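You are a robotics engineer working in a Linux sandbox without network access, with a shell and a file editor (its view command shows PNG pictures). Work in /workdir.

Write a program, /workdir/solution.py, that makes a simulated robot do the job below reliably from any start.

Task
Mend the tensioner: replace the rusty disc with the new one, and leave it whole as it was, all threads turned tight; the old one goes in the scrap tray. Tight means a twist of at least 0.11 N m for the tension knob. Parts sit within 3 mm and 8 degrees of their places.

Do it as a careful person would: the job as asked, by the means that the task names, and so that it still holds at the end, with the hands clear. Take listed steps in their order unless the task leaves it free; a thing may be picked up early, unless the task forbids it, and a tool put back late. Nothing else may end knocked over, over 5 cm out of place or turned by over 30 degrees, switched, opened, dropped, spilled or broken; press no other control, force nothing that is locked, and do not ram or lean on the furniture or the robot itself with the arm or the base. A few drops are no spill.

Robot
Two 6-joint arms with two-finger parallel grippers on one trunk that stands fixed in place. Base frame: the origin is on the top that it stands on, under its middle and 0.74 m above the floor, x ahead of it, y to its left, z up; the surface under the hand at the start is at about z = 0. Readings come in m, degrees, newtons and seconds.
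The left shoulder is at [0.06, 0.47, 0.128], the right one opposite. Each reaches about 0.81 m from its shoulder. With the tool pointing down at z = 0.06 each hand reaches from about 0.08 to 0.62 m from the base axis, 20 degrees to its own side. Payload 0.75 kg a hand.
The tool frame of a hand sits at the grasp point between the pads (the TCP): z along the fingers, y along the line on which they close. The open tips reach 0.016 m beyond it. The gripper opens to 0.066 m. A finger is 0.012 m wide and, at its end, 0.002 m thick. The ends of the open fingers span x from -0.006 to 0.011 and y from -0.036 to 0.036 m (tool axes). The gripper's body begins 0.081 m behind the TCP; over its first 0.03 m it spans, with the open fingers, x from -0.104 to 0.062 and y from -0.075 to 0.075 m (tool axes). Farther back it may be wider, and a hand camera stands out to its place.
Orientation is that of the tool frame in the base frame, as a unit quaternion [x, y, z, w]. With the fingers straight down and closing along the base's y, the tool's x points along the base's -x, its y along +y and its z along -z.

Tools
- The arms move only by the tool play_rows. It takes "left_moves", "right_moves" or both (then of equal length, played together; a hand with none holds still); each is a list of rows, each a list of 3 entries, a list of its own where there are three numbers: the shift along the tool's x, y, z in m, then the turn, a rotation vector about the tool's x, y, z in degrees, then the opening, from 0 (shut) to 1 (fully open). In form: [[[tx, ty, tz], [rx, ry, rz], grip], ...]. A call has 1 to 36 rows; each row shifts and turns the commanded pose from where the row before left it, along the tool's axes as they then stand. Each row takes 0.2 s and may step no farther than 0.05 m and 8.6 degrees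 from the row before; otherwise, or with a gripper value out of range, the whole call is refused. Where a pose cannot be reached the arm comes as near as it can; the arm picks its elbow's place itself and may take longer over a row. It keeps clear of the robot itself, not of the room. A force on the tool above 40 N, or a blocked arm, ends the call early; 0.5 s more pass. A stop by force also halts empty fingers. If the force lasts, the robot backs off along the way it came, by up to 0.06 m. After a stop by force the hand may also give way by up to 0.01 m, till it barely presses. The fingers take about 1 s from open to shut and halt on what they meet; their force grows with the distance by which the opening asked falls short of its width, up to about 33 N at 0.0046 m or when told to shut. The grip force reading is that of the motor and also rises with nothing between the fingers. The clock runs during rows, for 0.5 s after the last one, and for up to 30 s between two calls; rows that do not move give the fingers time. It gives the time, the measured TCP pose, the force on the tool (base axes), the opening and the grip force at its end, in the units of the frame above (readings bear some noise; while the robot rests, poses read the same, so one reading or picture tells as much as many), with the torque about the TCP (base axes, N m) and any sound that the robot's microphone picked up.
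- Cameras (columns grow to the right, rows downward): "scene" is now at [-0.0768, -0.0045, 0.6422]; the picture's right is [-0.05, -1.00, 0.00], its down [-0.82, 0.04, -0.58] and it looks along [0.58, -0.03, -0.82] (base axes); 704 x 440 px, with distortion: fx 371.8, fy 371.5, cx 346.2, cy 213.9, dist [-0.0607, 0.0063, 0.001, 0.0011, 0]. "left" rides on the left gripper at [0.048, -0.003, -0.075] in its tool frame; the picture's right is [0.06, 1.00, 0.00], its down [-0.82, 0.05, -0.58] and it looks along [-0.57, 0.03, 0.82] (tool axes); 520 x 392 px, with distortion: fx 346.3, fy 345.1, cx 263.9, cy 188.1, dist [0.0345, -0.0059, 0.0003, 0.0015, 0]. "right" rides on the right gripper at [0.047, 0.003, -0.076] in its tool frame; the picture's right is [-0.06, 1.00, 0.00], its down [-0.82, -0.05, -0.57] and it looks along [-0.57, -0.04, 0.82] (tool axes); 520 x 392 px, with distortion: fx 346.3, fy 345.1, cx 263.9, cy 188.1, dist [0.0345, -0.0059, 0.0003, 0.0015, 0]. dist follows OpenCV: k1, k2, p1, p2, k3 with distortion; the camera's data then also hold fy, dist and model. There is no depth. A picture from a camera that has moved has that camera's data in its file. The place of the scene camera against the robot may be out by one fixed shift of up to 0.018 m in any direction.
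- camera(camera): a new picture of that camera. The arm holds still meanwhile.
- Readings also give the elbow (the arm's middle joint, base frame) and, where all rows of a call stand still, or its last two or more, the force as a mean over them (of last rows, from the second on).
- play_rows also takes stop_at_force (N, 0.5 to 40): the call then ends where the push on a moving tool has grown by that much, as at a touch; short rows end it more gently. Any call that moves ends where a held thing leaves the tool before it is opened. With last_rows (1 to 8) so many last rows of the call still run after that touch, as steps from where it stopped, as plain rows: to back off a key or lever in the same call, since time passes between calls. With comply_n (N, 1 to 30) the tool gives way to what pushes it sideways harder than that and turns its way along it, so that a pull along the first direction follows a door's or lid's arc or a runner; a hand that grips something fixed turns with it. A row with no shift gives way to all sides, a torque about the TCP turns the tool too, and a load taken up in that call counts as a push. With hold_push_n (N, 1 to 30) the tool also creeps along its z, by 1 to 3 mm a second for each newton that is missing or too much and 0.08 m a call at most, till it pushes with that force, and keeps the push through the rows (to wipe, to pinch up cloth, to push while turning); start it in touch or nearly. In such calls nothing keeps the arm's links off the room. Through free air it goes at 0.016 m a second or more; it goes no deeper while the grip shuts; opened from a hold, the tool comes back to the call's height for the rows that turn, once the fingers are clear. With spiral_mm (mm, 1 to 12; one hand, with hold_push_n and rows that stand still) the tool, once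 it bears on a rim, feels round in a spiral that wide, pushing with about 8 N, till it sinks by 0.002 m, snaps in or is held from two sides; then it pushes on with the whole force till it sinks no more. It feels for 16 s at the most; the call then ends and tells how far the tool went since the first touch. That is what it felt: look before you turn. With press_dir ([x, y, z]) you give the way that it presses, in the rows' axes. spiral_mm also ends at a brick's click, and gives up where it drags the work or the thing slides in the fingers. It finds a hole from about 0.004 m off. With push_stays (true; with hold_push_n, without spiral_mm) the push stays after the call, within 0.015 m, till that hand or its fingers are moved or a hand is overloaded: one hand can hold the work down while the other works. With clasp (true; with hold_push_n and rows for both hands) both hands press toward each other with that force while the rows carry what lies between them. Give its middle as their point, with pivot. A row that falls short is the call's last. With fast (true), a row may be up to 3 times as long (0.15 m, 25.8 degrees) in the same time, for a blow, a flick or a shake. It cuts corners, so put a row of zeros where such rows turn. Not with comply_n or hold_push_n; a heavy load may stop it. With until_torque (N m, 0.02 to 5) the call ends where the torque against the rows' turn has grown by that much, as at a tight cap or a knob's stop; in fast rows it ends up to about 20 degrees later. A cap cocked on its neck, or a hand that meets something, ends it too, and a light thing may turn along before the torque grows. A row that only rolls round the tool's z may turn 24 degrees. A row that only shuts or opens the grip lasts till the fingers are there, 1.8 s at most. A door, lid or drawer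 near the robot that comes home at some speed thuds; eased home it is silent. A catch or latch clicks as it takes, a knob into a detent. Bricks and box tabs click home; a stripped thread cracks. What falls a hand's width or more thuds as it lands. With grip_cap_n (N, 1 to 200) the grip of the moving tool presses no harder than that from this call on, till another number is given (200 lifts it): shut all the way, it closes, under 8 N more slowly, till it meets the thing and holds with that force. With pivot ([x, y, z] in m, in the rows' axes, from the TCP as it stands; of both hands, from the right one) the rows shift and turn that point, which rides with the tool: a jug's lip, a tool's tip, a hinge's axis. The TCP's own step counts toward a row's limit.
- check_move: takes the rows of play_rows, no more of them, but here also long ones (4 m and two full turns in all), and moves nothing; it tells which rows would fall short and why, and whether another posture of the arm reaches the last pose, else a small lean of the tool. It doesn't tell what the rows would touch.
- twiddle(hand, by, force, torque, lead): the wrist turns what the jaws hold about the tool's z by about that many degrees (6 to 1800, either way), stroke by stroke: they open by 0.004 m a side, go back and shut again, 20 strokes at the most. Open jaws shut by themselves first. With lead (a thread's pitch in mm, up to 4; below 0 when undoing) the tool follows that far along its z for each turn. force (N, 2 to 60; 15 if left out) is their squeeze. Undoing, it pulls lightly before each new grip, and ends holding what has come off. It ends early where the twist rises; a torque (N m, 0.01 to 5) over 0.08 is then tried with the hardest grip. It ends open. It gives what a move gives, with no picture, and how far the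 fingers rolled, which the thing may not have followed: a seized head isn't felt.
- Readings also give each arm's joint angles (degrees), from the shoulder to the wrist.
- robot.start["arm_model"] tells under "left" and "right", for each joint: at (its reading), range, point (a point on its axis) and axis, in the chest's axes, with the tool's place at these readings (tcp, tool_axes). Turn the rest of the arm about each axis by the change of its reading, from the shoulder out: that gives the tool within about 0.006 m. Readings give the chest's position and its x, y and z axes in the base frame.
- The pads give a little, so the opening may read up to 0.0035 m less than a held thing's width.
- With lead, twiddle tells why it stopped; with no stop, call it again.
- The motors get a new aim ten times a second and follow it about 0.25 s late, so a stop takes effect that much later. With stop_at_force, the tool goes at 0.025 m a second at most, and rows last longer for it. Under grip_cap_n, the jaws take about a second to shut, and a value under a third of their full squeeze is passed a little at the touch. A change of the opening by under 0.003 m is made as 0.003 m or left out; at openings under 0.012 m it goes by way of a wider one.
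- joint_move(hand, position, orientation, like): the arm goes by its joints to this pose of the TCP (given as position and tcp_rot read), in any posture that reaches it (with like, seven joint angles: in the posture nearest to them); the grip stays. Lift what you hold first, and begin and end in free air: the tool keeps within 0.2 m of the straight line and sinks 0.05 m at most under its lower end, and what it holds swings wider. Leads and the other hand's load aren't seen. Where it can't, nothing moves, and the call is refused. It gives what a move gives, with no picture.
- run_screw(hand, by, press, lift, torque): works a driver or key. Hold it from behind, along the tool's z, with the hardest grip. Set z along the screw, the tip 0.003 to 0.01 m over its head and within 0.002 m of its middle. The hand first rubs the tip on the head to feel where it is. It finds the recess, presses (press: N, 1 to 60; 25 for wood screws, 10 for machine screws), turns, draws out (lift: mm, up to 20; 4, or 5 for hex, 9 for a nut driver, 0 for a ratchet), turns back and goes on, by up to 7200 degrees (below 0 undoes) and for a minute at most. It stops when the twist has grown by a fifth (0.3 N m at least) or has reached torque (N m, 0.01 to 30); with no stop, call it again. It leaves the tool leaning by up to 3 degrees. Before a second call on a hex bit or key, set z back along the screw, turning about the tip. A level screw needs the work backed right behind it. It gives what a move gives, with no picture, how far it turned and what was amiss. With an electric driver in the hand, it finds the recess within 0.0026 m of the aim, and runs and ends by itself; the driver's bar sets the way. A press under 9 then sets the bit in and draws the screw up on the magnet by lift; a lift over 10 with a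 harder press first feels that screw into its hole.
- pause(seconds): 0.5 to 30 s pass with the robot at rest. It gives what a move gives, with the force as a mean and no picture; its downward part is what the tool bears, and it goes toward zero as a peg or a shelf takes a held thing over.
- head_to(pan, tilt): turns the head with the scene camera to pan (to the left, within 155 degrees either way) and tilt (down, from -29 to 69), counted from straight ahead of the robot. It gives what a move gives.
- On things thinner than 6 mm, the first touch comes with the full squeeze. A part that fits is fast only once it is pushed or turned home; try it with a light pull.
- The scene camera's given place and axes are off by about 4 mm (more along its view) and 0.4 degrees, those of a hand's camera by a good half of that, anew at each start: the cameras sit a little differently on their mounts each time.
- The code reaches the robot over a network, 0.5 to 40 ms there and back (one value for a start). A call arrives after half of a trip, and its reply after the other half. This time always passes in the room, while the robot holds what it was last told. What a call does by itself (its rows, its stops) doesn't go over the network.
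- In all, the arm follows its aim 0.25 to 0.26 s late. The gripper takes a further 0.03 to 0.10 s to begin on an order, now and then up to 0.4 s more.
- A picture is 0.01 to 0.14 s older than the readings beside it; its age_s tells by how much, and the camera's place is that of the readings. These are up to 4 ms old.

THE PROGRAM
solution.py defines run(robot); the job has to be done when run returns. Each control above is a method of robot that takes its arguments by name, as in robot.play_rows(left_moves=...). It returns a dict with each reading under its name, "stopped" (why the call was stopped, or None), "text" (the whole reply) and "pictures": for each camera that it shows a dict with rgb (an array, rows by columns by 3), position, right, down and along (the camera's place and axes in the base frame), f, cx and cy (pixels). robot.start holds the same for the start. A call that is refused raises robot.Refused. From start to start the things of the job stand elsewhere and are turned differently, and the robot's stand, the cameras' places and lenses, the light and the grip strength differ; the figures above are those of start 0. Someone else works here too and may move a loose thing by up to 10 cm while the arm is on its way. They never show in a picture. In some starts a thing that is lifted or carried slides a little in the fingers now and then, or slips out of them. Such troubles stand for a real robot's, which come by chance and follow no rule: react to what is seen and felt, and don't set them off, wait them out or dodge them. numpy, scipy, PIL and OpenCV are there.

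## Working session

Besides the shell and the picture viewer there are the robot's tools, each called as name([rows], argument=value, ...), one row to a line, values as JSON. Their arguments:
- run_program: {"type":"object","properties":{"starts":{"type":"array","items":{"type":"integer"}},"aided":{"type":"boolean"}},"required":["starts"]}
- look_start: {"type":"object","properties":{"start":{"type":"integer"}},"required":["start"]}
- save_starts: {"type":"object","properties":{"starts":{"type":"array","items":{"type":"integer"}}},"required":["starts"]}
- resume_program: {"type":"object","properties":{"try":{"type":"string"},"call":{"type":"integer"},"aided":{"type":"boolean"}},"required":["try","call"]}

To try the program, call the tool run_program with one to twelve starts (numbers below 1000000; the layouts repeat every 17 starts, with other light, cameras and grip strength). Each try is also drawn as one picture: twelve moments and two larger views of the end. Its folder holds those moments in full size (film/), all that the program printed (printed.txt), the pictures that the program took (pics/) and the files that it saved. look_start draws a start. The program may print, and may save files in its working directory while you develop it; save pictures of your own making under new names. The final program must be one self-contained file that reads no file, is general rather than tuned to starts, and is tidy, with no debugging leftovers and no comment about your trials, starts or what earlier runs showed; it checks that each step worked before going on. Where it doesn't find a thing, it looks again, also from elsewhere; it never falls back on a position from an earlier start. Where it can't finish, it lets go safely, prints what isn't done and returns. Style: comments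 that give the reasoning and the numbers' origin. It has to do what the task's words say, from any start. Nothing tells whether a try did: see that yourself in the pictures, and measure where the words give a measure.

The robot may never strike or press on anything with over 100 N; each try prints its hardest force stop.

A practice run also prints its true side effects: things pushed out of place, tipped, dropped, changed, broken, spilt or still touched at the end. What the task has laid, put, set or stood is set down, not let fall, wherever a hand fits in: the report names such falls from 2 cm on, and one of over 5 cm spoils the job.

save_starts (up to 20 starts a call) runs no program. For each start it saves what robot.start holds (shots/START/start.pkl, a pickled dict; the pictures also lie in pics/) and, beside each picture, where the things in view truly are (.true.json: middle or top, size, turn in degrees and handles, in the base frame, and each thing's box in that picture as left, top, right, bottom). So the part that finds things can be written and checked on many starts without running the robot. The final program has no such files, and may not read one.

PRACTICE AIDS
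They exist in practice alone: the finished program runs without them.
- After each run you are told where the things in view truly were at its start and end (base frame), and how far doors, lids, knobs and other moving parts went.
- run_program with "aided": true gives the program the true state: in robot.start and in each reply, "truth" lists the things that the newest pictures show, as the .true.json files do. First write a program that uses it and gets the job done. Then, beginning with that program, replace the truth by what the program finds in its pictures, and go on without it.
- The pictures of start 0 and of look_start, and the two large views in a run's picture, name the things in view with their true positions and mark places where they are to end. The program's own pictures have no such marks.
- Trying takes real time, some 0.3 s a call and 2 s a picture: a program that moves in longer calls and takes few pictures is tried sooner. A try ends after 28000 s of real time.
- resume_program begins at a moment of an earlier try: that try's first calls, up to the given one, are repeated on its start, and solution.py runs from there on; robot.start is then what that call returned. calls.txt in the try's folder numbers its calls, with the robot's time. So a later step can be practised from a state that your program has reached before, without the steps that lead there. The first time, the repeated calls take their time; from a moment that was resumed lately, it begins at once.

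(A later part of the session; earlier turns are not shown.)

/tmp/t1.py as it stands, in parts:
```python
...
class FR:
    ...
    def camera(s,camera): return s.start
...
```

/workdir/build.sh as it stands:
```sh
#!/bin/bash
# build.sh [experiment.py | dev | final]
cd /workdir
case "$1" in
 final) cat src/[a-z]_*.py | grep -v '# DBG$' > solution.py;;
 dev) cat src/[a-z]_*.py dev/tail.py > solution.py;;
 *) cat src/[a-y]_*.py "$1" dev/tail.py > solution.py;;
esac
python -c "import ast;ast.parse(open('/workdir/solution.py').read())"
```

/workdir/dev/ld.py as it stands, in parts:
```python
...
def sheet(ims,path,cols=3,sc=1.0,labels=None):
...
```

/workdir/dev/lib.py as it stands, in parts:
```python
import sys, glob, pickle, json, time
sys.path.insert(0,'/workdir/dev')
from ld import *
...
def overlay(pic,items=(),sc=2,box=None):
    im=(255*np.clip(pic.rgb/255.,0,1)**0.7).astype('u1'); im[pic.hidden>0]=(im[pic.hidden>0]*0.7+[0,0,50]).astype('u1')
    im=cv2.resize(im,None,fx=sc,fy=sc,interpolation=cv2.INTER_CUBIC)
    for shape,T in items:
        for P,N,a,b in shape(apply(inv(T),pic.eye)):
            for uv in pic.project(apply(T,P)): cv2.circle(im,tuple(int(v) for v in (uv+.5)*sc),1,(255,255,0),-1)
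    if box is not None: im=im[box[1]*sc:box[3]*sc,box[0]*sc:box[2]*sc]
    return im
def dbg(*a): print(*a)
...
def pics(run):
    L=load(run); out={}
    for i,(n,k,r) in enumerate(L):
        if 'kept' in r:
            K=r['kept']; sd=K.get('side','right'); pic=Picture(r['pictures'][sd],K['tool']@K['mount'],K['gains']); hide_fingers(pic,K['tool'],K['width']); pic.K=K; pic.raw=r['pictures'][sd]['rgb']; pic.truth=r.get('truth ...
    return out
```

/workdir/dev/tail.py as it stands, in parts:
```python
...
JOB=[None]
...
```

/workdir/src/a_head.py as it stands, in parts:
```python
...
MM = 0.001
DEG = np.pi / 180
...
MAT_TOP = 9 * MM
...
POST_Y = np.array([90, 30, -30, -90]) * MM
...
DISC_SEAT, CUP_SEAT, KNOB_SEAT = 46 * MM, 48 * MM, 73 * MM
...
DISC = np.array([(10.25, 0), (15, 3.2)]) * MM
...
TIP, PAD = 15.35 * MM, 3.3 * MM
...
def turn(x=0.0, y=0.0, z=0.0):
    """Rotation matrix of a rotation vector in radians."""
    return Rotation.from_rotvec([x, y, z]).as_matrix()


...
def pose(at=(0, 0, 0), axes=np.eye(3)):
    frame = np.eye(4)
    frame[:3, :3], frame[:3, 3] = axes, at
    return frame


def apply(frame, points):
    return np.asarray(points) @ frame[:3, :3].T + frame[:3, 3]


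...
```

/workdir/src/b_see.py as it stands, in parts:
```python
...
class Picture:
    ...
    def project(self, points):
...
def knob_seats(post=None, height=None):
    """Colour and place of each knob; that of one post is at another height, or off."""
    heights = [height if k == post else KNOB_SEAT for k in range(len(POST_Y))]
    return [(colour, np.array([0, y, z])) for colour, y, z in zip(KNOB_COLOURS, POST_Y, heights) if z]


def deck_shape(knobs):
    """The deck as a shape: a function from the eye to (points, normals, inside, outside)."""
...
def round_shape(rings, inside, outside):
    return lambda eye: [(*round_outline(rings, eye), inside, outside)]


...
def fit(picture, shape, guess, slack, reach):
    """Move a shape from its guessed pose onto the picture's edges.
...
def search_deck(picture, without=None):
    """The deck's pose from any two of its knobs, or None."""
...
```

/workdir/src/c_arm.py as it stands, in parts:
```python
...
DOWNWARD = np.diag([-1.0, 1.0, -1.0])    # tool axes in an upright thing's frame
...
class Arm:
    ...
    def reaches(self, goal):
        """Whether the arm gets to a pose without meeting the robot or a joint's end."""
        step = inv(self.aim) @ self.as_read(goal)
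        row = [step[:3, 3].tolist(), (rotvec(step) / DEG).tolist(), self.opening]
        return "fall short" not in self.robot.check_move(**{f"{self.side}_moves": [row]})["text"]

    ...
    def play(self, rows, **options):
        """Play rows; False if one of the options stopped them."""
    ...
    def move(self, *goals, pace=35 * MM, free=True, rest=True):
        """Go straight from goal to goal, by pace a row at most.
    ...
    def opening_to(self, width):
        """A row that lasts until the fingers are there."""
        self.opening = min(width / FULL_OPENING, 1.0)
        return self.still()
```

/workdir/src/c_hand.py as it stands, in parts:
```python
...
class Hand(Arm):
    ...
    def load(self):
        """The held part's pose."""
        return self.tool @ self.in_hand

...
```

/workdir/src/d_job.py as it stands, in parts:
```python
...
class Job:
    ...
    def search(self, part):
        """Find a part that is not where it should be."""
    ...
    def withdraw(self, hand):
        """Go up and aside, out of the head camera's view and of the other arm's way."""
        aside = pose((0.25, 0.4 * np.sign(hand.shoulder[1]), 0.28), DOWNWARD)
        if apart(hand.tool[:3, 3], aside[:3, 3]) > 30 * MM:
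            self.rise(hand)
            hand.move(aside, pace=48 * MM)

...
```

```bash
cd /workdir && for s in 1 4 6 7 14; do echo "#### $s"; grep -v "       move" runs/012_start$s/dbg.txt | sed -n '/step 4/,$p' | cut -c1-260 | head -14; done; echo "#### 5";  grep -v "       move" runs/012_start5/dbg.txt | sed -n '/step 4/,$p' | cut -c1-200 | uniq -f1 -c | head -40
```

```text
#### 1
89 === step 4 139.4
91   deck [-0.2  -0.63 -0.1 ] [0.05 0.   0.08] 68 0.44 [nan 1.  0.9]
96   grip rusty disc 151.8 [-0.45  0.31 -0.1 ] w 0.0296 F [-0.1 -1.1 -0.1]
98   park rusty disc [0.162, -0.06, 0.009] 87.8812
100   in hand [ 3.79  0.   14.44] [ 4.02  0.04 13.65] 30 0.88
103   touch [-1.31 -0.48 -2.32] F [ 0.3 -0.7 -0.4]
106   seen rusty disc 0.009 [-0.05  0.08  0.77] 48 1.0
110   skew left [ 0.52 -2.02 -4.84] [ 0.    0.   -2.25] [-1.97  5.85  2.25] [0. 0. 0. 0.]
112   fetch rusty disc left [0.1633, -0.0594, 0.0098] -88.1188 0.012
113 !! play_rows 186.9 ["left hand out of reach, approached as far as the arm can: row 15 (row 15: the arm would meet the robot's body; short by 0.007 m and 5.0 degrees)"]
113 HITCH the left arm did not get through
114 !! play_rows 188.1 ["left hand out of reach, approached as far as the arm can: row 3 (row 3: the arm would meet the robot's body; short by 0.007 m and 0.0 degrees)"]
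114 HITCH the left arm did not get through
115 !! play_rows 189.2 ["left hand out of reach, approached as far as the arm can: row 3 (row 3: the arm would meet the robot's body; short by 0.004 m and 0.0 degrees)"]
#### 4
81 === step 4 135.2
83   deck [0.4  0.07 0.25] [-0.04 -0.    0.11] 78 0.56 [nan 1.  0.9]
87   grip rusty disc 143.4 [ 0.47 -0.23 -0.27] w 0.0295 F [ 0.2  0.9 -0.1]
89 !! check_move None ["right hand would fall short: row 1 (row 1: the arm would meet the robot's body; short by 0.063 m and 37.0 degrees; no clear posture reaches the last p"]
90   park rusty disc [0.31, 0.0, 0.009] 88.2208
92   in hand [ 2.83  0.   14.62] [ 3.31 -0.1  14.26] 31 0.89
95   touch [-0.49 -0.19 -1.89] F [1.4 3.1 4. ]
98   seen rusty disc 0.009 [0.31 0.45 0.89] 48 1.0
104 HITCH the tensioner is not where it was
108   skew right [-2.28 -1.22  1.03] [ 0.    0.   -2.87] [0.64 0.66 0.62] [0. 0. 0. 0.]
110   skew right [-2.51 -0.88  1.11] [ 0.    0.   -2.79] [ 0.65  0.14 -0.08] [0. 0. 0. 0.]
112   skew right [-1.95 -0.95  1.48] [ 0.    0.   -1.39] [ 0.78  0.13 -1.4 ] [0. 0. 0. 0.]
112   survey [0.2098, -0.0346, 0.009] [0.0, 0.0, 0.3681] tray [0.1865, 0.153, 0.013] new [0.17, -0.226, 0.019]
117 HITCH the tensioner is not where it was
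#### 6
82 === step 4 132.8
84   deck [ 0.17 -0.02  0.16] [ 0.02 -0.   -0.06] 76 0.51 [nan 1.  0.9]
87   grip rusty disc 142.5 [ 0.19  0.36 -0.83] w 0.0297 F [-1.2 -1.4 -0.4]
89   park rusty disc [0.166, -0.05, 0.009] 88.1697
91   in hand [ 3.12  0.   15.17] [ 2.96 -0.07 14.62] 32 0.89
94   touch [-1.07  0.86 -3.96] F [-0.1 -1.6 -0.7]
97   seen rusty disc 0.009 [-0.1   0.96  0.68] 20 0.42
103 HITCH the tensioner is not where it was
107   skew right [ 1.   -0.39 -3.47] [ 0.    0.   -1.54] [0.61 0.71 0.22] [0. 0. 0. 0.]
109   skew right [ 0.82 -0.33 -3.48] [ 0.    0.   -1.46] [ 0.86  0.3  -0.08] [0. 0. 0. 0.]
111   skew right [ 1.61 -0.28 -3.29] [0.   0.   0.09] [ 0.68  0.2  -1.55] [0. 0. 0. 0.]
111   survey [0.2686, -0.0443, 0.009] [0.0, 0.0, 0.342] tray [0.255, 0.235, 0.013] new [0.216, -0.188, 0.019]
116 HITCH the tensioner is not where it was
120   skew right [ 1.12 -0.39 -3.43] [ 0.    0.   -1.36] [0.1  0.48 1.45] [0. 0. 0. 0.]
#### 7
100 === step 4 158.4
102   deck [-0.02 -0.15 -0.16] [-0.02  0.    0.05] 80 0.48 [nan  1.  1.]
105   grip rusty disc 168.4 [ 0.2   0.29 -0.08] w 0.0297 F [-0.8  0.3  0.9]
107   park rusty disc [0.174, -0.05, 0.009] 97.0783
109   in hand [ 3.02  0.   14.44] [ 3.12 -0.07 13.75] 33 0.94
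112   touch [-1.45  0.69 -1.61] F [ 0.2 -0.2  0.9]
115   seen rusty disc 0.009 [0.2  0.51 0.47] 48 1.0
121 HITCH the tensioner is not where it was
125   skew right [-0.18  2.72 -0.46] [ 0.    0.   -0.06] [-0.61  0.32 -0.18] [0. 0. 0. 0.]
127   skew right [-0.23  2.77 -0.57] [ 0.   0.  -0.3] [-1.01  0.5   0.24] [0. 0. 0. 0.]
129   skew right [ 0.1   2.71 -0.77] [ 0.   0.  -0.1] [-0.33 -0.15 -0.2 ] [0. 0. 0. 0.]
129   survey [0.281, -0.0633, 0.009] [0.   0.   8.75] tray [0.255, 0.205, 0.013] new [0.232, -0.218, 0.019]
134 HITCH the tensioner is not where it was
138   skew right [-0.09  2.76 -0.33] [ 0.    0.   -0.05] [-0.21  0.45 -0.05] [0. 0. 0. 0.]
#### 14
89 === step 4 144.9
91   deck [-0.04 -0.11 -0.13] [ 0.08  0.   -0.06] 78 0.47 [nan  1.  1.]
95   grip rusty disc 155.9 [-0.37  0.07 -0.19] w 0.0298 F [-1.6 -0.7 -0.2]
97   park rusty disc [0.31, 0.0, 0.009] 86.8571
99   in hand [ 3.64  0.   14.54] [ 2.91 -0.03 13.7 ] 29 0.83
102   touch [-0.77 -0.79 -2.83] F [-3.6 -3.8 -0.7]
105   seen rusty disc 0.009 [0.07 1.   0.52] 48 1.0
111 HITCH the tensioner is not where it was
115   skew right [-2.61 -2.38  3.17] [ 0.    0.   -0.91] [-0.74  0.55 -0.45] [0. 0. 0. 0.]
117   skew right [-2.62 -2.26  3.4 ] [ 0.   0.  -1.1] [-0.01 -0.18  0.2 ] [0. 0. 0. 0.]
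119   skew right [-2.68 -2.1   3.65] [ 0.    0.   -1.15] [0.14 0.44 0.05] [0. 0. 0. 0.]
119   survey [0.2082, -0.034, 0.009] [0.0, 0.0, -0.3405] tray [0.1899, 0.1476, 0.013] new [0.176, -0.236, 0.019]
124 HITCH the tensioner is not where it was
128   skew right [-2.74 -2.21  3.2 ] [ 0.    0.   -1.19] [-0.89 -0.22  0.03] [0. 0. 0. 0.]
#### 5
      1 86 === step 4 138.8
      1 88   deck [-0.13 -0.31  0.04] [ 0.12 -0.    0.03] 82 0.53 [nan  1.  1.]
      1 91   grip rusty disc 149.0 [-0.26 -0.29  0.37] w 0.0296 F [ 1.2  1.4 -0.6]
      1 93 !! check_move None ["right hand would fall short: row 1 (row 1: the arm would meet the robot's body; short by 0.059 m and 33.0 degrees; no clear posture reaches the last p"]
      1 94 !! check_move None ["right hand would fall short: row 1 (row 1: the arm would meet the robot's body; short by 0.061 m and 34.0 degrees; no clear posture reaches the last p"]
      2 95 !! check_move None ["right hand would fall short: row 1 (row 1: the arm would meet the robot's body; short by 0.064 m and 35.0 degrees; no clear posture reaches the last p"]
      1 97 !! check_move None ["right hand would fall short: row 1 (row 1: the arm would meet the robot's body; short by 0.065 m and 35.0 degrees; no clear posture reaches the last p"]
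      1 98 !! check_move None ["right hand would fall short: row 1 (row 1: the arm would meet the robot's body; short by 0.068 m and 36.0 degrees; no clear posture reaches the last p"]
      1 99 !! check_move None ["right hand would fall short: row 1 (row 1: the arm would meet the robot's body; short by 0.085 m and 39.0 degrees; no clear posture reaches the last p"]
      1 100 !! check_move None ["right hand would fall short: row 1 (row 1: the arm would meet the robot's body; short by 0.089 m and 40.0 degrees; no clear posture reaches the last p"]
      1 101 !! check_move None ["right hand would fall short: row 1 (row 1: the arm would meet the robot's body; short by 0.092 m and 41.0 degrees; no clear posture reaches the last p"]
      1 102 !! check_move None ["right hand would fall short: row 1 (row 1: the arm would meet the robot's body; short by 0.093 m and 40.0 degrees; no clear posture reaches the last p"]
      1 103 !! check_move None ["right hand would fall short: row 1 (row 1: the arm would meet the robot's body; short by 0.097 m and 42.0 degrees; no clear posture reaches the last p"]
      1 104 !! check_move None ["right hand would fall short: row 1 (row 1: the arm would meet the robot's body; short by 0.1 m and 43.0 degrees; no clear posture reaches the last pos"]
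      1 105 !! check_move None ["right hand would fall short: row 1 (row 1: the arm would meet the robot's body; short by 0.098 m and 41.0 degrees; no clear posture reaches the last p"]
      1 106 !! check_move None ["right hand would fall short: row 1 (row 1: the arm would meet the robot's body; short by 0.101 m and 42.0 degrees; no clear posture reaches the last p"]
      1 107 !! check_move None ["right hand would fall short: row 1 (row 1: the arm would meet the robot's body; short by 0.106 m and 30.0 degrees; no clear posture reaches the last p"]
      1 108 !! check_move None ["right hand would fall short: row 1 (row 1: the arm would meet the robot's body; short by 0.11 m and 31.0 degrees; no clear posture reaches the last po"]
      1 109 !! check_move None ["right hand would fall short: row 1 (row 1: the arm would meet the robot's body; short by 0.053 m and 30.0 degrees; no clear posture reaches the last p"]
      1 110 !! check_move None ["right hand would fall short: row 1 (row 1: the arm would meet the robot's body; short by 0.055 m and 31.0 degrees; no clear posture reaches the last p"]
      1 111 !! check_move None ["right hand would fall short: row 1 (row 1: the arm would meet the robot's body; short by 0.056 m and 31.0 degrees; no clear posture reaches the last p"]
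      1 112 !! check_move None ["right hand would fall short: row 1 (row 1: the arm would meet the robot's body; short by 0.058 m and 32.0 degrees; no clear posture reaches the last p"]
      1 113 !! check_move None ["right hand would fall short: row 1 (row 1: the arm would meet the robot's body; short by 0.059 m and 33.0 degrees; no clear posture reaches the last p"]
      1 114 !! check_move None ["right hand would fall short: row 1 (row 1: the arm would meet the robot's body; short by 0.06 m and 33.0 degrees; no clear posture reaches the last po"]
      1 115 !! check_move None ["right hand would fall short: row 1 (row 1: the arm would meet the robot's body; short by 0.059 m and 32.0 degrees; no clear posture reaches the last p"]
      1 116 !! check_move None ["right hand would fall short: row 1 (row 1: the arm would meet the robot's body; short by 0.061 m and 34.0 degrees; no clear posture reaches the last p"]
      2 117 !! check_move None ["right hand would fall short: row 1 (row 1: the arm would meet the robot's body; short by 0.064 m and 35.0 degrees; no clear posture reaches the last p"]
      1 119 !! check_move None ["right hand would fall short: row 1 (row 1: the arm would meet the robot's body; short by 0.063 m and 34.0 degrees; no clear posture reaches the last p"]
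      1 120 !! check_move None ["right hand would fall short: row 1 (row 1: the arm would meet the robot's body; short by 0.065 m and 35.0 degrees; no clear posture reaches the last p"]
      1 121 !! check_move None ["right hand would fall short: row 1 (row 1: the arm would meet the robot's body; short by 0.062 m and 33.0 degrees; no clear posture reaches the last p"]
      1 122 !! check_move None ["right hand would fall short: row 1 (row 1: the arm would meet the robot's body; short by 0.068 m and 36.0 degrees; no clear posture reaches the last p"]
      1 123 !! check_move None ["right hand would fall short: row 1 (row 1: the arm would meet the robot's body; short by 0.065 m and 34.0 degrees; no clear posture reaches the last p"]
      1 124 !! check_move None ["right hand would fall short: row 1 (row 1: the arm would meet the robot's body; short by 0.069 m and 35.0 degrees; no clear posture reaches the last p"]
      1 125 !! check_move None ["right hand would fall short: row 1 (row 1: the arm would meet the robot's body; short by 0.073 m and 36.0 degrees; no clear posture reaches the last p"]
      1 126 !! check_move None ["right hand would fall short: row 1 (row 1: the arm would meet the robot's body; short by 0.076 m and 37.0 degrees; no clear posture reaches the last p"]
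      1 127 !! check_move None ["right hand would fall short: row 1 (row 1: the arm would meet the robot's body; short by 0.081 m and 38.0 degrees; no clear posture reaches the last p"]
      1 128 !! check_move None ["right hand would fall short: row 1 (row 1: the arm would meet the robot's body; short by 0.085 m and 39.0 degrees; no clear posture reaches the last p"]
      1 129 !! check_move None ["right hand would fall short: row 1 (row 1: the arm would meet the robot's body; short by 0.081 m and 37.0 degrees; no clear posture reaches the last p"]
      1 130 !! check_move None ["right hand would fall short: row 1 (row 1: the arm would meet the robot's body; short by 0.084 m and 38.0 degrees; no clear posture reaches the last p"]
      1 131 !! check_move None ["right hand would fall short: row 1 (row 1: the arm would meet the robot's body; short by 0.089 m and 40.0 degrees; no clear posture reaches the last p"]
```

```bash
cd /workdir && cat > /tmp/t3.py <<'E'
import sys; sys.path.insert(0,'/workdir/dev')
from lib import *
ims=[];lab=[]
for s in (0,4,6,7,14,13):
    P=pics(f'012_start{s}')
    L=[i for i,p in P.items() if p.K['side']=='left'][:2]
    for i in L:
        p=P[i]; d=search_deck(p,2); ims.append(overlay(p,[(deck_shape(knob_seats(2)),p.K['deck'] if d is None else d)],1)); lab.append(f'{s} {i} {d is not None}')
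sheet(ims,'/tmp/s.png',4,0.75,lab)
ims=[];lab=[]
for s in (0,1,4,5,6,7,13,14):
    P=pics(f'012_start{s}')
    k=[i for i,p in P.items() if p.K['held']=='rusty disc'][0]
    ks=sorted(P); j=ks.index(k)
    for i in ks[j-1:j+2]:
        ims.append(overlay(P[i],[],2,(170,110,350,260))); lab.append(f'{s} {i}')
sheet(ims,'/tmp/s2.png',6,0.7,lab)
E
python /tmp/t3.py
```

```text
(no output)
```

View /tmp/s.png

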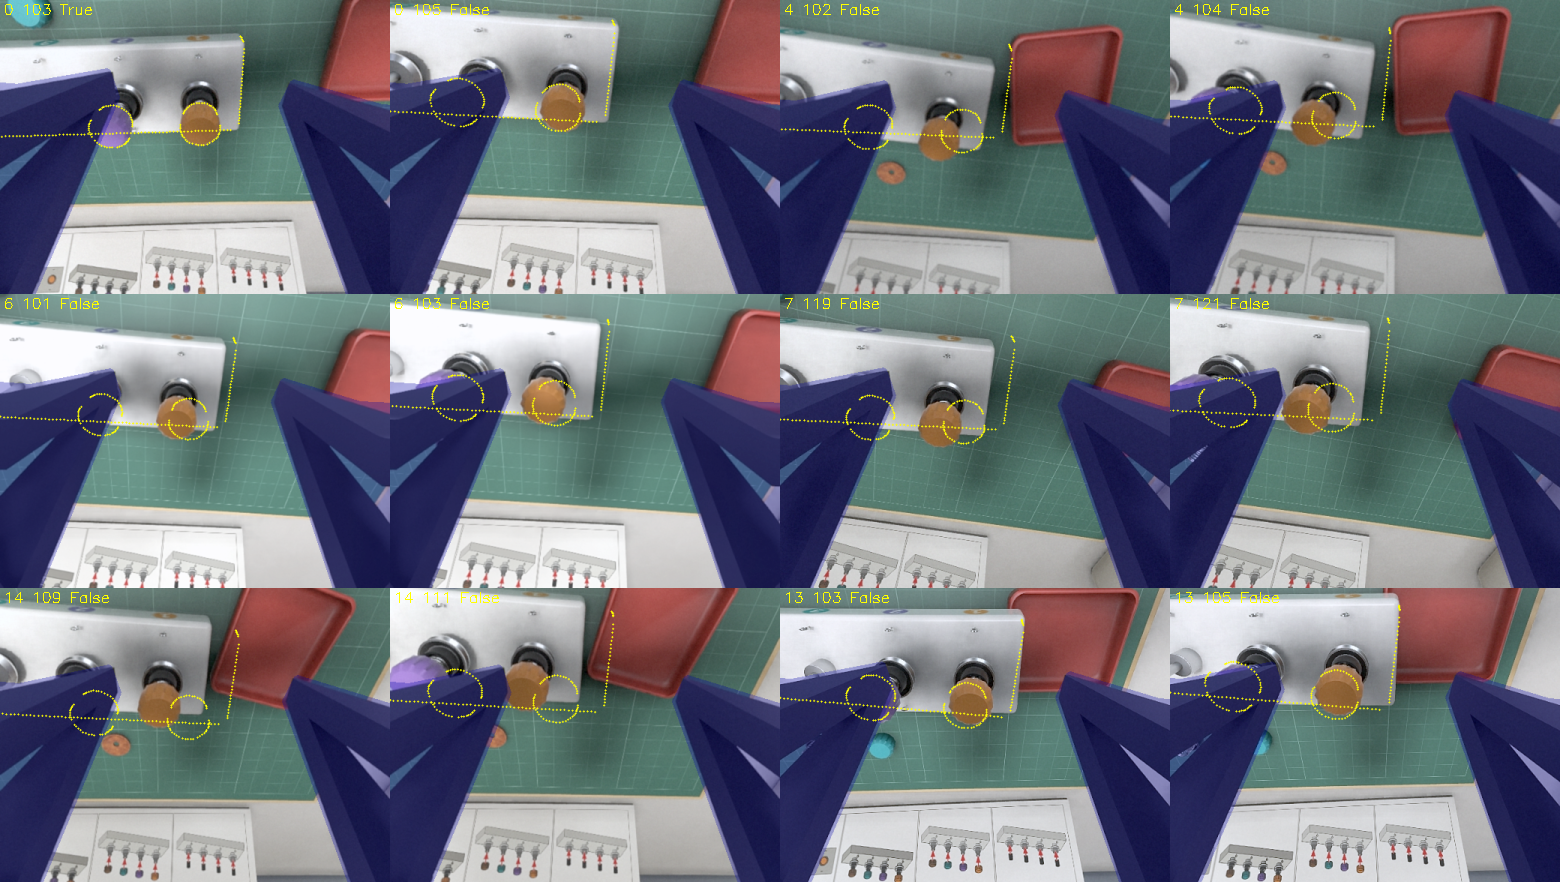

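View /tmp/s2.png

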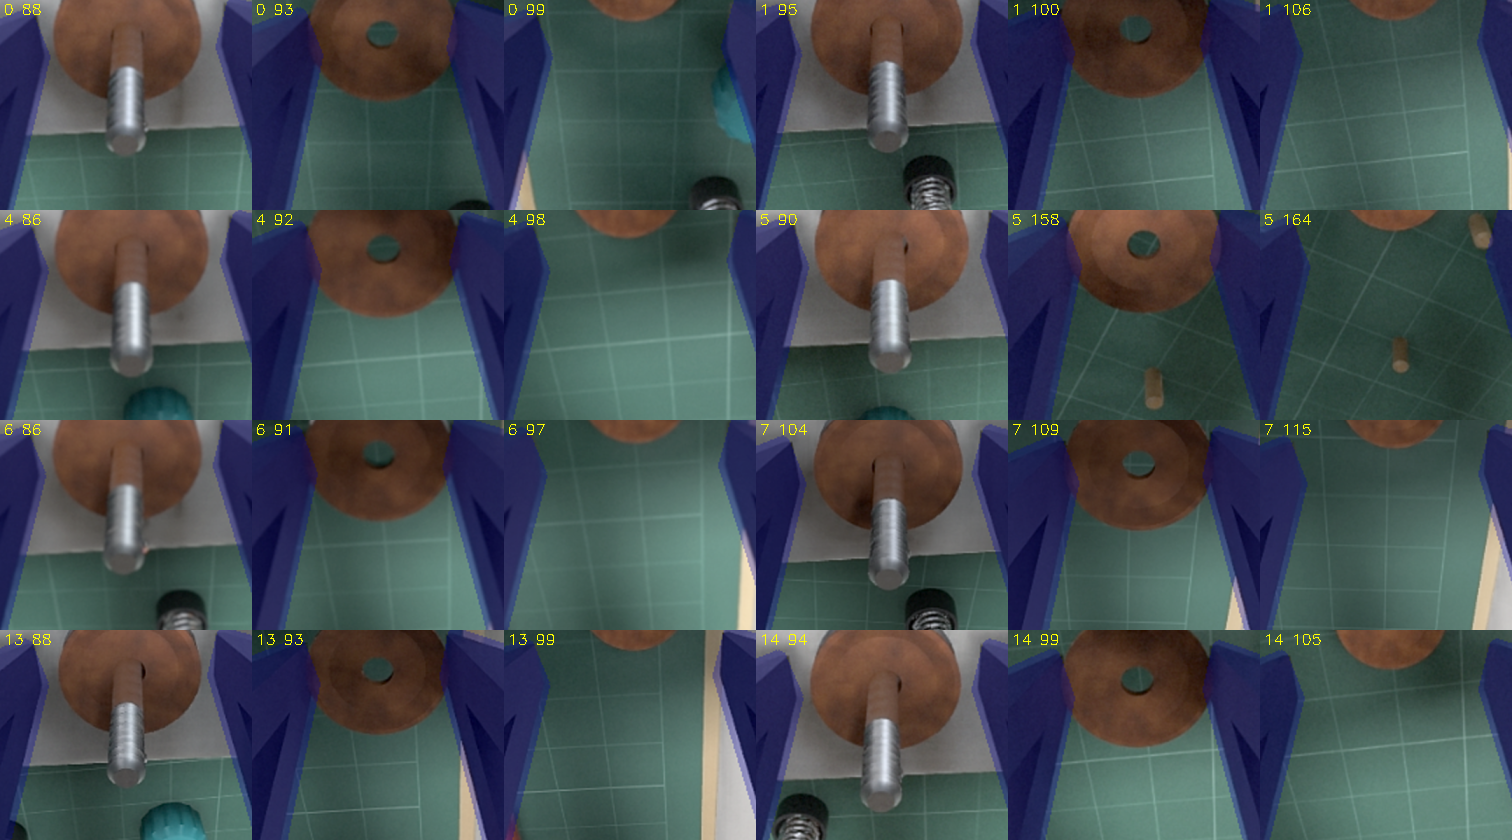

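```bash
cd /workdir && cat > dev/x7.py <<'E'
def run(robot):
    job=Job(robot); JOB[0]=job
    for h in job.hands: job.withdraw(h)
    for h in job.hands:
        for z in (0.024,0.13):
            for yaw in (0,30,-30,60,-60,88,-88):
                row=[]
                for y in (-0.06,0,0.06):
                    lo,hi=0.10,0.26
                    for _ in range(5):
                        m=(lo+hi)/2
                        if h.reaches(pose((m,y,z),turn(z=yaw*DEG)@DOWNWARD)): hi=m
                        else: lo=m
                    row.append(round(hi,3))
                print(h.side,z,yaw,row,file=open('keep.txt','a'))
    h=job.right
    robot.head_to(pan=0,tilt=20)
    for yaw in (88,0):
        h.play(h.opening_to(0.042))
        h.move(pose((0.25,-0.05,0.36),turn(z=yaw*DEG)@DOWNWARD))
        r=robot.camera(camera='scene'); r['tool']=h.tool
E
./build.sh dev/x7.py
```

```text
(no output)
```

run_program(starts=[1], aided=true)

```text
start 1: the program crashed; ended at 22 s after 424 calls; force stops 0; side effects: none; picture: runs/013_start1/film.png
truly, at the start (base frame, m): tensioner deck middle [0.265, -0.09, 0.051], turned -90.0 degrees; disc middle [0.265, 0.0, 0.053], turned -90.0 degrees; disc middle [0.265, 0.0, 0.057], turned -90.0 degrees; spring cup middle [0.265, 0.0, 0.062], turned -90.0 degrees; disc middle [0.265, -0.06, 0.053], turned -90.0 degrees; disc middle [0.265, -0.06, 0.057], turned -90.0 degrees; spring cup middle [0.265, -0.06, 0.062], turned -90.0 degrees; tension spring middle [0.265, -0.06, 0.071], turned -90.0 degrees; disc middle [0.265, -0.12, 0.053], turned -90.0 degrees; new disc middle [0.227, -0.265, 0.021], turned 93.0 degrees; spring cup middle [0.265, -0.12, 0.062], turned -90.0 degrees; disc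 middle [0.265, -0.18, 0.053], turned -90.0 degrees; disc middle [0.265, -0.18, 0.057], turned -90.0 degrees; spring cup middle [0.265, -0.18, 0.062], turned -90.0 degrees; tension knob middle [0.265, 0.0, 0.09], turned -90.0 degrees; tension knob middle [0.265, -0.06, 0.09], turned -90.0 degrees
truly, at the end (base frame, m): tensioner deck middle [0.265, -0.09, 0.051], turned -90.0 degrees; new disc middle [0.227, -0.265, 0.021], turned 93.0 degrees; disc middle [0.265, -0.18, 0.053], turned -90.0 degrees; disc middle [0.265, -0.18, 0.057], turned -90.0 degrees; spring cup middle [0.265, -0.18, 0.062], turned -90.0 degrees; yellow t-shirt middle [0.409, 0.415, 0.036], its own corners (two of the hem, then the upper outer ends) [[0.405, 0.494, 0.005], [0.413, 0.422, 0.005], [0.311, 0.366, 0.005], [0.486, 0.47, 0.005]], the middle of its top edge [0.386, 0.331, 0.009], 21% lying open; laundry tray middle [0.4, 0.418, 0.038], turned 180.0 degrees; tensioner board middle [0.287, -0.061, 0.015], turned -87.0 degrees
calls 425 real 106
Traceback (most recent call last):
  File "solution.py", line 1392, in run
    try: _run(Rec(robot))
         ~~~~^^^^^^^^^^^^
  File "solution.py", line 1373, in run
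    h.move(pose((0.25,-0.05,0.36),turn(z=yaw*DEG)@DOWNWARD))
    ~~~~~~^^^^^^^^^^^^^^^^^^^^^^^^^^^^^^^^^^^^^^^^^^^^^^^^^^
  File "solution.py", line 593, in move
    raise Hitch(f"a place is too far for the {self.side} arm")
<run_path>.Hitch: a place is too far for the right arm
```

```bash
cd /workdir && cat runs/013_start1/keep.txt; ls runs/012_start0/film runs/012_start14/film; python - <<'E'
import cv2,glob,numpy as np
ims=[]
for s,k in ((0,7),(0,9),(14,7),(14,6),(13,3),(4,5)):
    f=sorted(glob.glob(f'/workdir/runs/012_start{s}/film/*'))[k]; im=cv2.imread(f); print(f,im.shape)
    ims.append(cv2.resize(im[40:260,220:480],None,fx=2,fy=2,interpolation=cv2.INTER_CUBIC))
im=np.vstack([np.hstack(ims[:3]),np.hstack(ims[3:])]); cv2.imwrite('/tmp/s.png',(255*(im/255.)**0.6).astype('u1'))
E
```

```text
right 0.024 0 [0.16, 0.17, 0.185]
right 0.024 30 [0.16, 0.17, 0.185]
right 0.024 -30 [0.16, 0.17, 0.185]
right 0.024 60 [0.16, 0.17, 0.185]
right 0.024 -60 [0.16, 0.17, 0.185]
right 0.024 88 [0.155, 0.17, 0.185]
right 0.024 -88 [0.155, 0.17, 0.185]
right 0.13 0 [0.16, 0.175, 0.185]
right 0.13 30 [0.16, 0.175, 0.185]
right 0.13 -30 [0.16, 0.175, 0.185]
right 0.13 60 [0.16, 0.175, 0.185]
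right 0.13 -60 [0.16, 0.175, 0.185]
right 0.13 88 [0.155, 0.17, 0.185]
right 0.13 -88 [0.155, 0.17, 0.185]
left 0.024 0 [0.185, 0.17, 0.155]
left 0.024 30 [0.185, 0.17, 0.155]
left 0.024 -30 [0.185, 0.17, 0.155]
left 0.024 60 [0.185, 0.17, 0.155]
left 0.024 -60 [0.185, 0.17, 0.155]
left 0.024 88 [0.185, 0.17, 0.155]
left 0.024 -88 [0.185, 0.17, 0.155]
left 0.13 0 [0.185, 0.175, 0.16]
left 0.13 30 [0.185, 0.175, 0.16]
left 0.13 -30 [0.185, 0.175, 0.16]
left 0.13 60 [0.185, 0.175, 0.16]
left 0.13 -60 [0.185, 0.175, 0.16]
left 0.13 88 [0.185, 0.175, 0.16]
left 0.13 -88 [0.185, 0.175, 0.16]
runs/012_start0/film:
00_0s.png
01_17s.png
02_41s.png
03_65s.png
04_86s.png
05_110s.png
06_138s.png
07_176s.png
08_221s.png
09_273s.png
10_339s.png
11_411s.png

runs/012_start14/film:
00_0s.png
01_12s.png
02_38s.png
03_57s.png
04_79s.png
05_99s.png
06_126s.png
07_153s.png
08_191s.png
09_224s.png
10_269s.png
11_291s.png
/workdir/runs/012_start0/film/07_176s.png (400, 640, 3)
/workdir/runs/012_start0/film/09_273s.png (400, 640, 3)
/workdir/runs/012_start14/film/07_153s.png (400, 640, 3)
/workdir/runs/012_start14/film/06_126s.png (400, 640, 3)
/workdir/runs/012_start13/film/03_124s.png (400, 640, 3)
/workdir/runs/012_start4/film/05_97s.png (400, 640, 3)
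```

View /tmp/s.png

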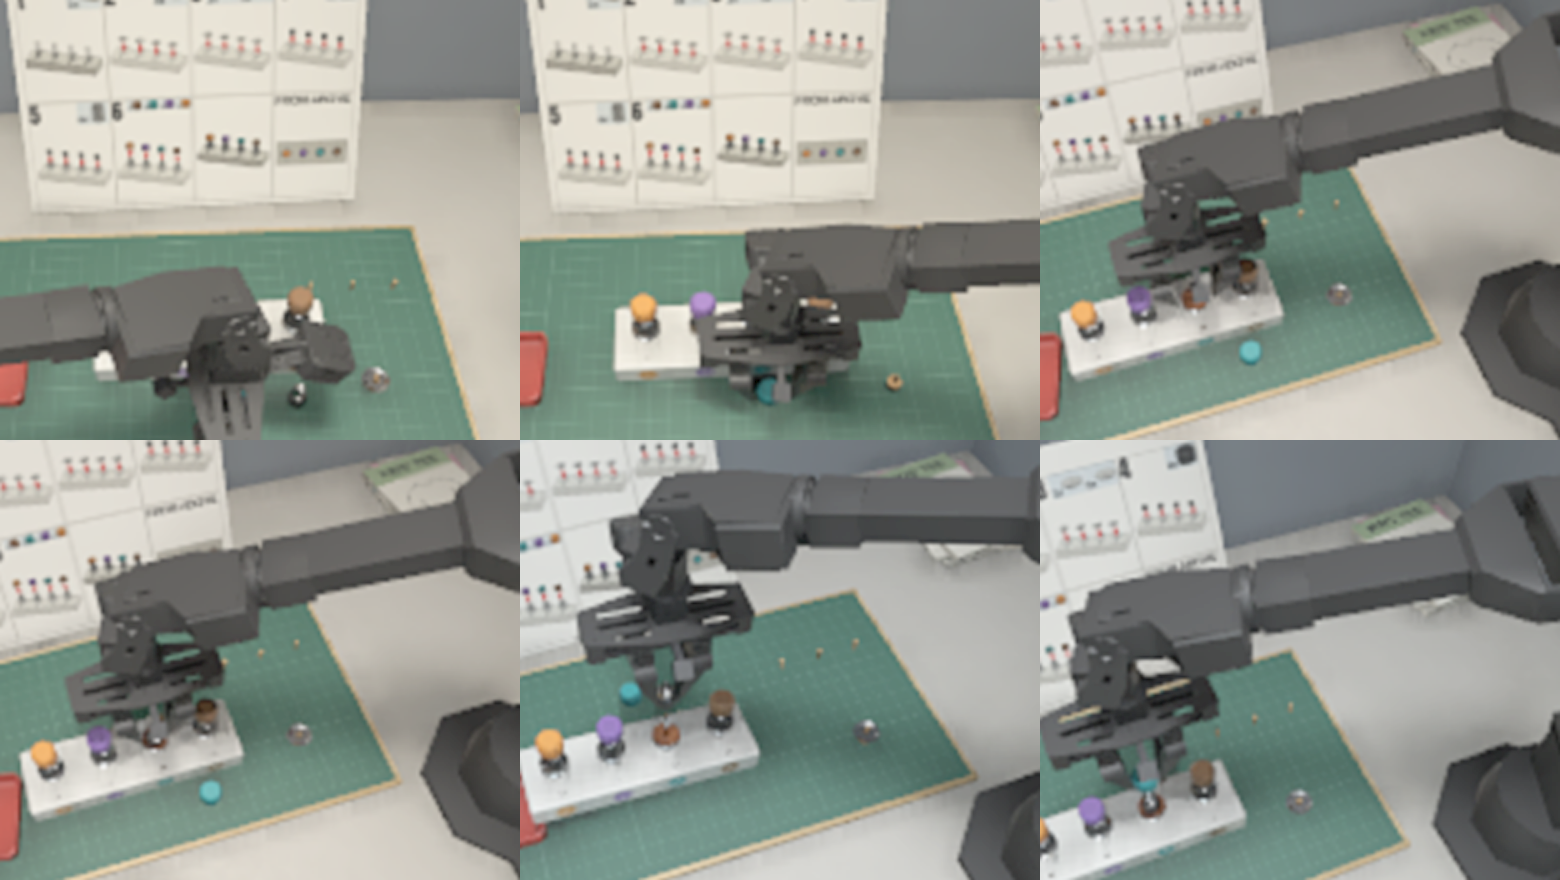

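```bash
cd /workdir && grep -v "       move\|check_move\|skew" runs/012_start5/dbg.txt | sed -n '/step 4/,$p' | cut -c1-200 | head -32; grep -h "heard" runs/012_*/dbg.txt | cut -c1-200; grep -h "stroke\|pull\|started" runs/012_start{1,4,5,6,7,14}/dbg.txt | grep pull; cat > /tmp/t3.py <<'E'
import sys; sys.path.insert(0,'/workdir/dev')
from lib import *
L=load('012_start0')
for i in (0,257,len(L)-1):
    for t in L[i][2].get('truth',[]):
        if 'knob' in t.get('name',t.get('thing','')) or 'knob' in str(t)[:40]: print(i,t)
print(L[272][2]['text'])
P=pics('012_start5'); ks=[i for i,p in P.items() if p.K['side']=='left' and p.K['held']]
ims=[overlay(P[i],[],1) for i in ks[:2]]
P=pics('012_start13'); ks=[i for i,p in P.items() if p.K['side']=='left' and p.K['held']]
ims+=[overlay(P[i],[],1) for i in ks[1:2]]+[overlay(P[i],[],1) for i in (152,216,249)]
sheet(ims,'/tmp/s.png',3,1)
E
python /tmp/t3.py
```

```text
86 === step 4 138.8
88   deck [-0.13 -0.31  0.04] [ 0.12 -0.    0.03] 82 0.53 [nan  1.  1.]
91   grip rusty disc 149.0 [-0.26 -0.29  0.37] w 0.0296 F [ 1.2  1.4 -0.6]
142 HITCH there is no room for the rusty disc
156   park rusty disc [0.262, -0.21, 0.009] -61.6427
158   in hand [ 3.66  0.   13.95] [ 3.55 -0.01 13.76] 35 1.0
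161   touch [-0.   -1.32 -5.8 ] F [-0.3 -0.3  0.1]
164   seen rusty disc 0.009 [ 0.09 -0.92  0.81] 25 0.52
173   survey [0.2174, -0.0384, 0.0211] [ 4.71  2.66 -2.22] tray [0.2082, 0.1285, 0.013] new [0.16, -0.258, 0.019]
173   fetch rusty disc right [0.2621, -0.2095, 0.0098] -62.3345 0.011
175   seen rusty disc 0.009 [-0.05  0.42  0.07] 47 0.98
177   seen rusty disc 0.009 [ 0.32 -0.44  0.35] 30 0.62
179   seen rusty disc 0.009 [0.05 0.17 0.36] 27 0.56
181   touch [-0.49  0.12 -1.35] F [-0.4 -1.5  3.5]
183   grip rusty disc 199.3 [-0.39  0.12 -2.45] w 0.0296 F [0.5 0.3 0.3]
185   in hand [ 3.62  0.   16.79] [ 3.98 -0.06 15.38] 37 1.0
212   park rusty disc [0.322, 0.0, 0.009] -90.3345
214   in hand [ 3.98 -0.06 15.38] [ 4.36 -0.02 14.66] 36 1.0
217   touch [-2.11 -0.06 -2.63] F [ 0.  -1.7  0.8]
220   seen rusty disc 0.009 [-0.13 -0.05  1.14] 48 1.0
226   fetch rusty disc left [0.324, 0.0001, 0.0101] -90.3345 0.0067
228   seen rusty disc 0.009 [ 2.97 -1.06 -0.32] 48 1.0
230   seen rusty disc 0.009 [-0.49 -0.05  0.51] 48 1.0
232   seen rusty disc 0.009 [ 0.18 -0.1   0.32] 47 0.98
238   touch [-0.42 -0.37 -0.23] F [-1.9  3.3 -0.6]
240   grip rusty disc 250.0 [-0.32 -0.57 -1.53] w 0.0296 F [-0.9  2.7  0. ]
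242   in hand [ 2.77  0.   15.87] [ 3.31 -0.02 15.06] 32 0.91
245   tray [0.2082, 0.1285, 0.013] 85.6655 0.0049 0.4211
245 HITCH the tray is not where it was
247   park rusty disc [0.17, 0.18, 0.009] -2.3345
249   in hand [ 3.31 -0.02 15.06] [ 3.52  0.04 14.59] 36 1.0
252   touch [ 0.35  0.4  -2.03] F [ 0.  -0.7  3.7]
60   pull [ 1.2  0.3 -0.5]
54   pull [-0.3 -0.2 -1.9]
54   pull [-1.   1.9 -0.4]
55   pull [-1.3 -1.2 -0.8]
71   pull [ 1.2  0.3 -0.1]
59   pull [-0.2  0.9 -2.4]
time: 401.4
left_position: [0.2512, 0.4048, 0.2801]
left_tcp_rot: [-0.05, 0.999, -0.005, -0.004]
left_contact_force: [0.1, -0.8, -0.6]
left_mean force: [-0.08, 0.24, -0.16]
left_ft_torque: [-0.01, -0.03, -0.01]
left_grip_width: 0.0397
left_finger_force: 0.0
left_joint angles: [18.1, -28.6, 0.0, 107.1, 0.7, 101.8, 23.9]
left_elbow: [-0.0269, 0.4981, 0.4198]
right_position: [0.315, -0.0747, 0.1035]
right_tcp_rot: [0.999, 0.037, -0.015, -0.012]
right_contact_force: [-0.4, 0.2, -0.8]
right_mean force: [-0.21, -0.22, -0.91]
right_ft_torque: [0.01, -0.01, 0.21]
right_grip_width: 0.025
right_finger_force: 32.3
right_joint angles: [56.2, 24.7, 0.0, 79.3, 2.3, 75.9, -128.6]
right_elbow: [0.1599, -0.3209, 0.3759]
right joints allow a turn about the tool's z of: [300.0, -40.0]
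chest position: [-0.0, 0.0, 0.1281]
chest axes: [[1.0, 0.0, 0.0], [0.0, 1.0, 0.0], [0.0, 0.0, 1.0]]
head pan, tilt: [-3.1, 54.8]
```

View /tmp/s.png

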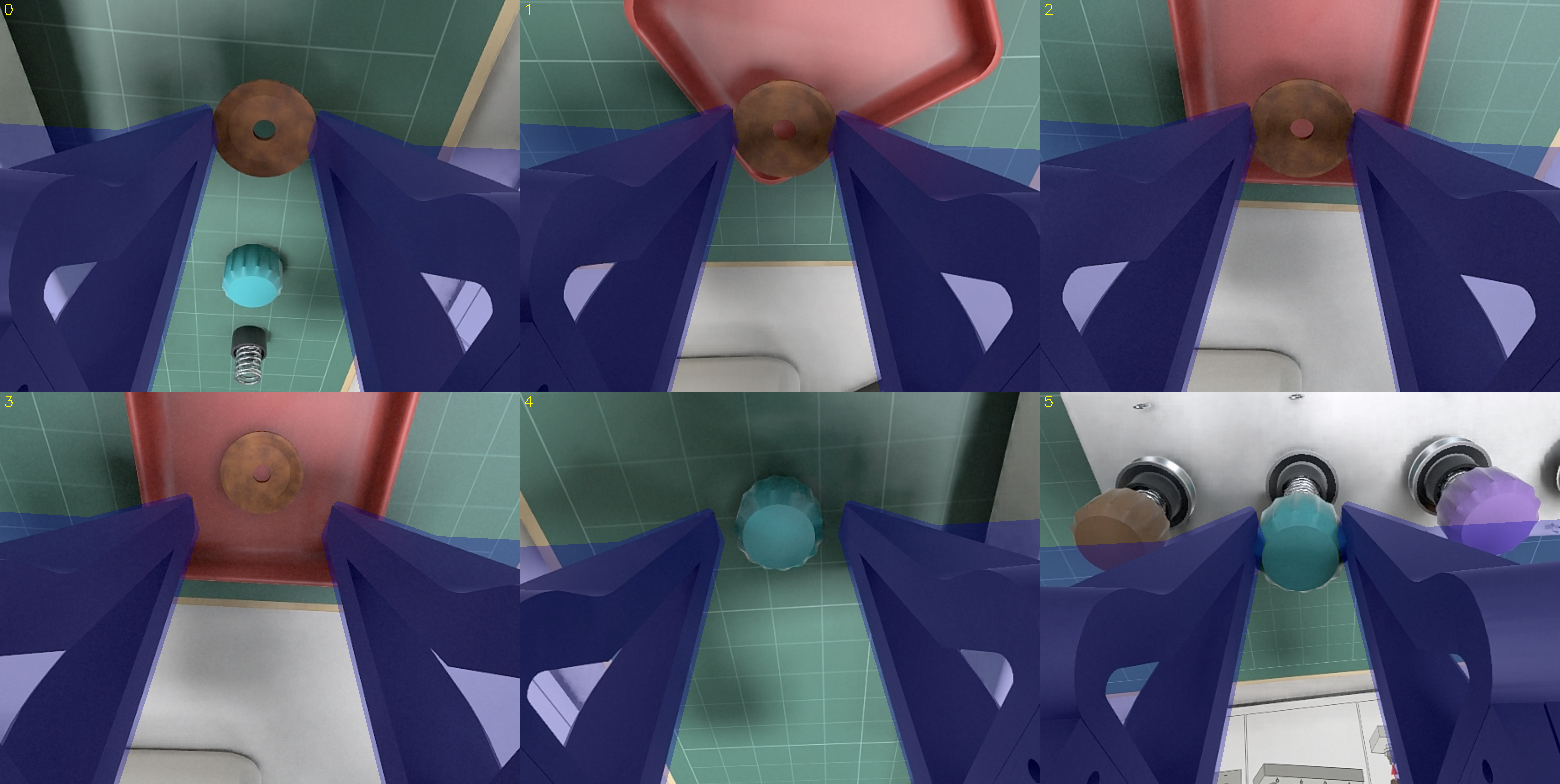

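```bash
cd /workdir && cat > /tmp/t3.py <<'E'
import sys; sys.path.insert(0,'/workdir/dev')
from lib import *
ims=[];lab=[]
def crop(p,lab_):
    c=p.project(apply(p.K['deck'],[0,POST_Y[2],0.044])).astype(int); r=int(0.03*346/np.linalg.norm(p.eye-apply(p.K['deck'],[0,POST_Y[2],0.044])))
    im=overlay(p,[],1); im=cv2.copyMakeBorder(im,200,200,200,200,0); im=im[c[1]+200-r:c[1]+200+r,c[0]+200-r:c[0]+200+r]
    ims.append(cv2.resize(im,(190,190),interpolation=cv2.INTER_CUBIC)); lab.append(lab_)
for s,ks in ((0,(143,146)),(13,(167,172,109,111)),(4,(108,110,112)),(6,(107,109,111)),(7,(125,127,129)),(14,(115,117,119)),(5,(168,170,172))):
    P=pics(f'012_start{s}')
    for i in ks:
        if i in P: crop(P[i],f'{s} {i}')
sheet(ims,'/tmp/s.png',7,1,lab)
E
python /tmp/t3.py
```

```text
(no output)
```

View /tmp/s.png

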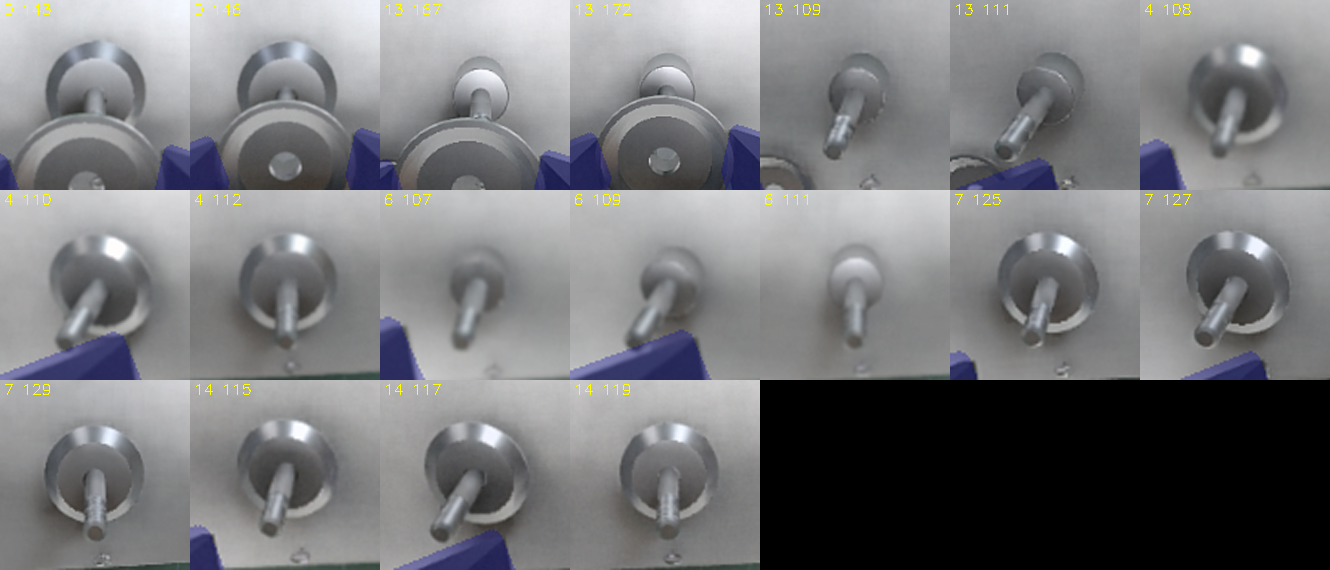

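```bash
cd /workdir && cat > /tmp/t3.py <<'E'
import sys; sys.path.insert(0,'/workdir/dev')
from lib import *
import re
for s in (0,1,4,5,6,7,13,14):
    L=load(f'012_start{s}'); T=open(f'/workdir/runs/012_start{s}/dbg.txt').read(); P=pics(f'012_start{s}')
    g=int(re.search(r'(\d+)   grip rusty',T)[1]); t=[int(x) for x in re.findall(r'(\d+)   touch',T) if int(x)>g][0]
    zs=[L[i][2]['right_position'][2] for i in (g,t-1,t)]
    p=P[g-1]; seat=p.K['deck']@pose((0,POST_Y[2],DISC_SEAT))
    f,good,sh=fit(p,round_shape(DISC,'rust','not rust'),seat,np.r_[2*MM,2*MM,5*MM,0,0,0],8)
    tr=[x for x in L[0][2]['truth'] if x.get('name')=='spring cup']
    print(s,'tips over seat',round((zs[0]-zs[1])/MM-(seat[2,3]-MAT_TOP)/MM,2),round((zs[0]-zs[2])/MM-(seat[2,3]-MAT_TOP)/MM,2),'seat z',round(seat[2,3]/MM,1),'visual',((f-seat)[:3,3]/MM).round(2),good,'believed tips',round((p.K['tool'][2,3]-TIP-seat[2,3])/MM,2),'mount',(p.K['mount'][:3,3]/MM).round(1), 'mat contact z',round((p.K['tool'][2,3]-zs[0]+zs[1]-TIP)/MM,1))
print(L[0][2]['truth'][:2])
E
python /tmp/t3.py
```

```text
0 tips over seat -1.51 -1.51 seat z 54.9 visual [-0.45 -0.52  1.18] 41 believed tips -0.92 mount [ 48.5   3.3 -78.2] mat contact z 9.6
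1 tips over seat -1.42 -1.52 seat z 54.8 visual [-0.55  0.36  1.07] 42 believed tips -1.1 mount [ 47.    3.4 -76.5] mat contact z 9.3
4 tips over seat -1.42 -1.52 seat z 55.5 visual [-0.69  0.12  0.51] 41 believed tips -0.83 mount [ 47.1   2.9 -73.8] mat contact z 9.6
5 tips over seat -5.71 -5.81 seat z 65.3 visual [-0.39  0.32  0.6 ] 42 believed tips -1.6 mount [ 46.8   2.2 -74.9] mat contact z 13.1
6 tips over seat -3.4 -3.4 seat z 54.7 visual [-0.66 -0.25  0.89] 40 believed tips -0.47 mount [ 47.4   4.  -77.4] mat contact z 11.9
7 tips over seat -0.83 -0.93 seat z 54.9 visual [-0.42 -0.1   1.19] 41 believed tips -1.12 mount [ 49.4   3.4 -76.7] mat contact z 8.7
13 tips over seat -1.95 -2.05 seat z 62.3 visual [0.23 0.39 1.29] 41 believed tips -1.53 mount [ 49.8   4.3 -81.1] mat contact z 9.4
14 tips over seat -1.0 -2.0 seat z 55.1 visual [-0.01  0.33  0.98] 42 believed tips -1.21 mount [ 49.4   3.5 -74.4] mat contact z 8.8
[{'name': 'tensioner deck', 'centre': [0.215, -0.04, 0.051], 'size': [0.25, 0.08, 0.084], 'yaw': -90.0, 'tilt': 0, 'foot_top_z': [0.009, 0.093]}, {'name': 'disc', 'centre': [0.215, 0.05, 0.057], 'size': [0.031, 0.029, 0.004], 'yaw': -90.0, 'tilt': 0, 'foot_top_z': [0.055, 0.059]}]
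```

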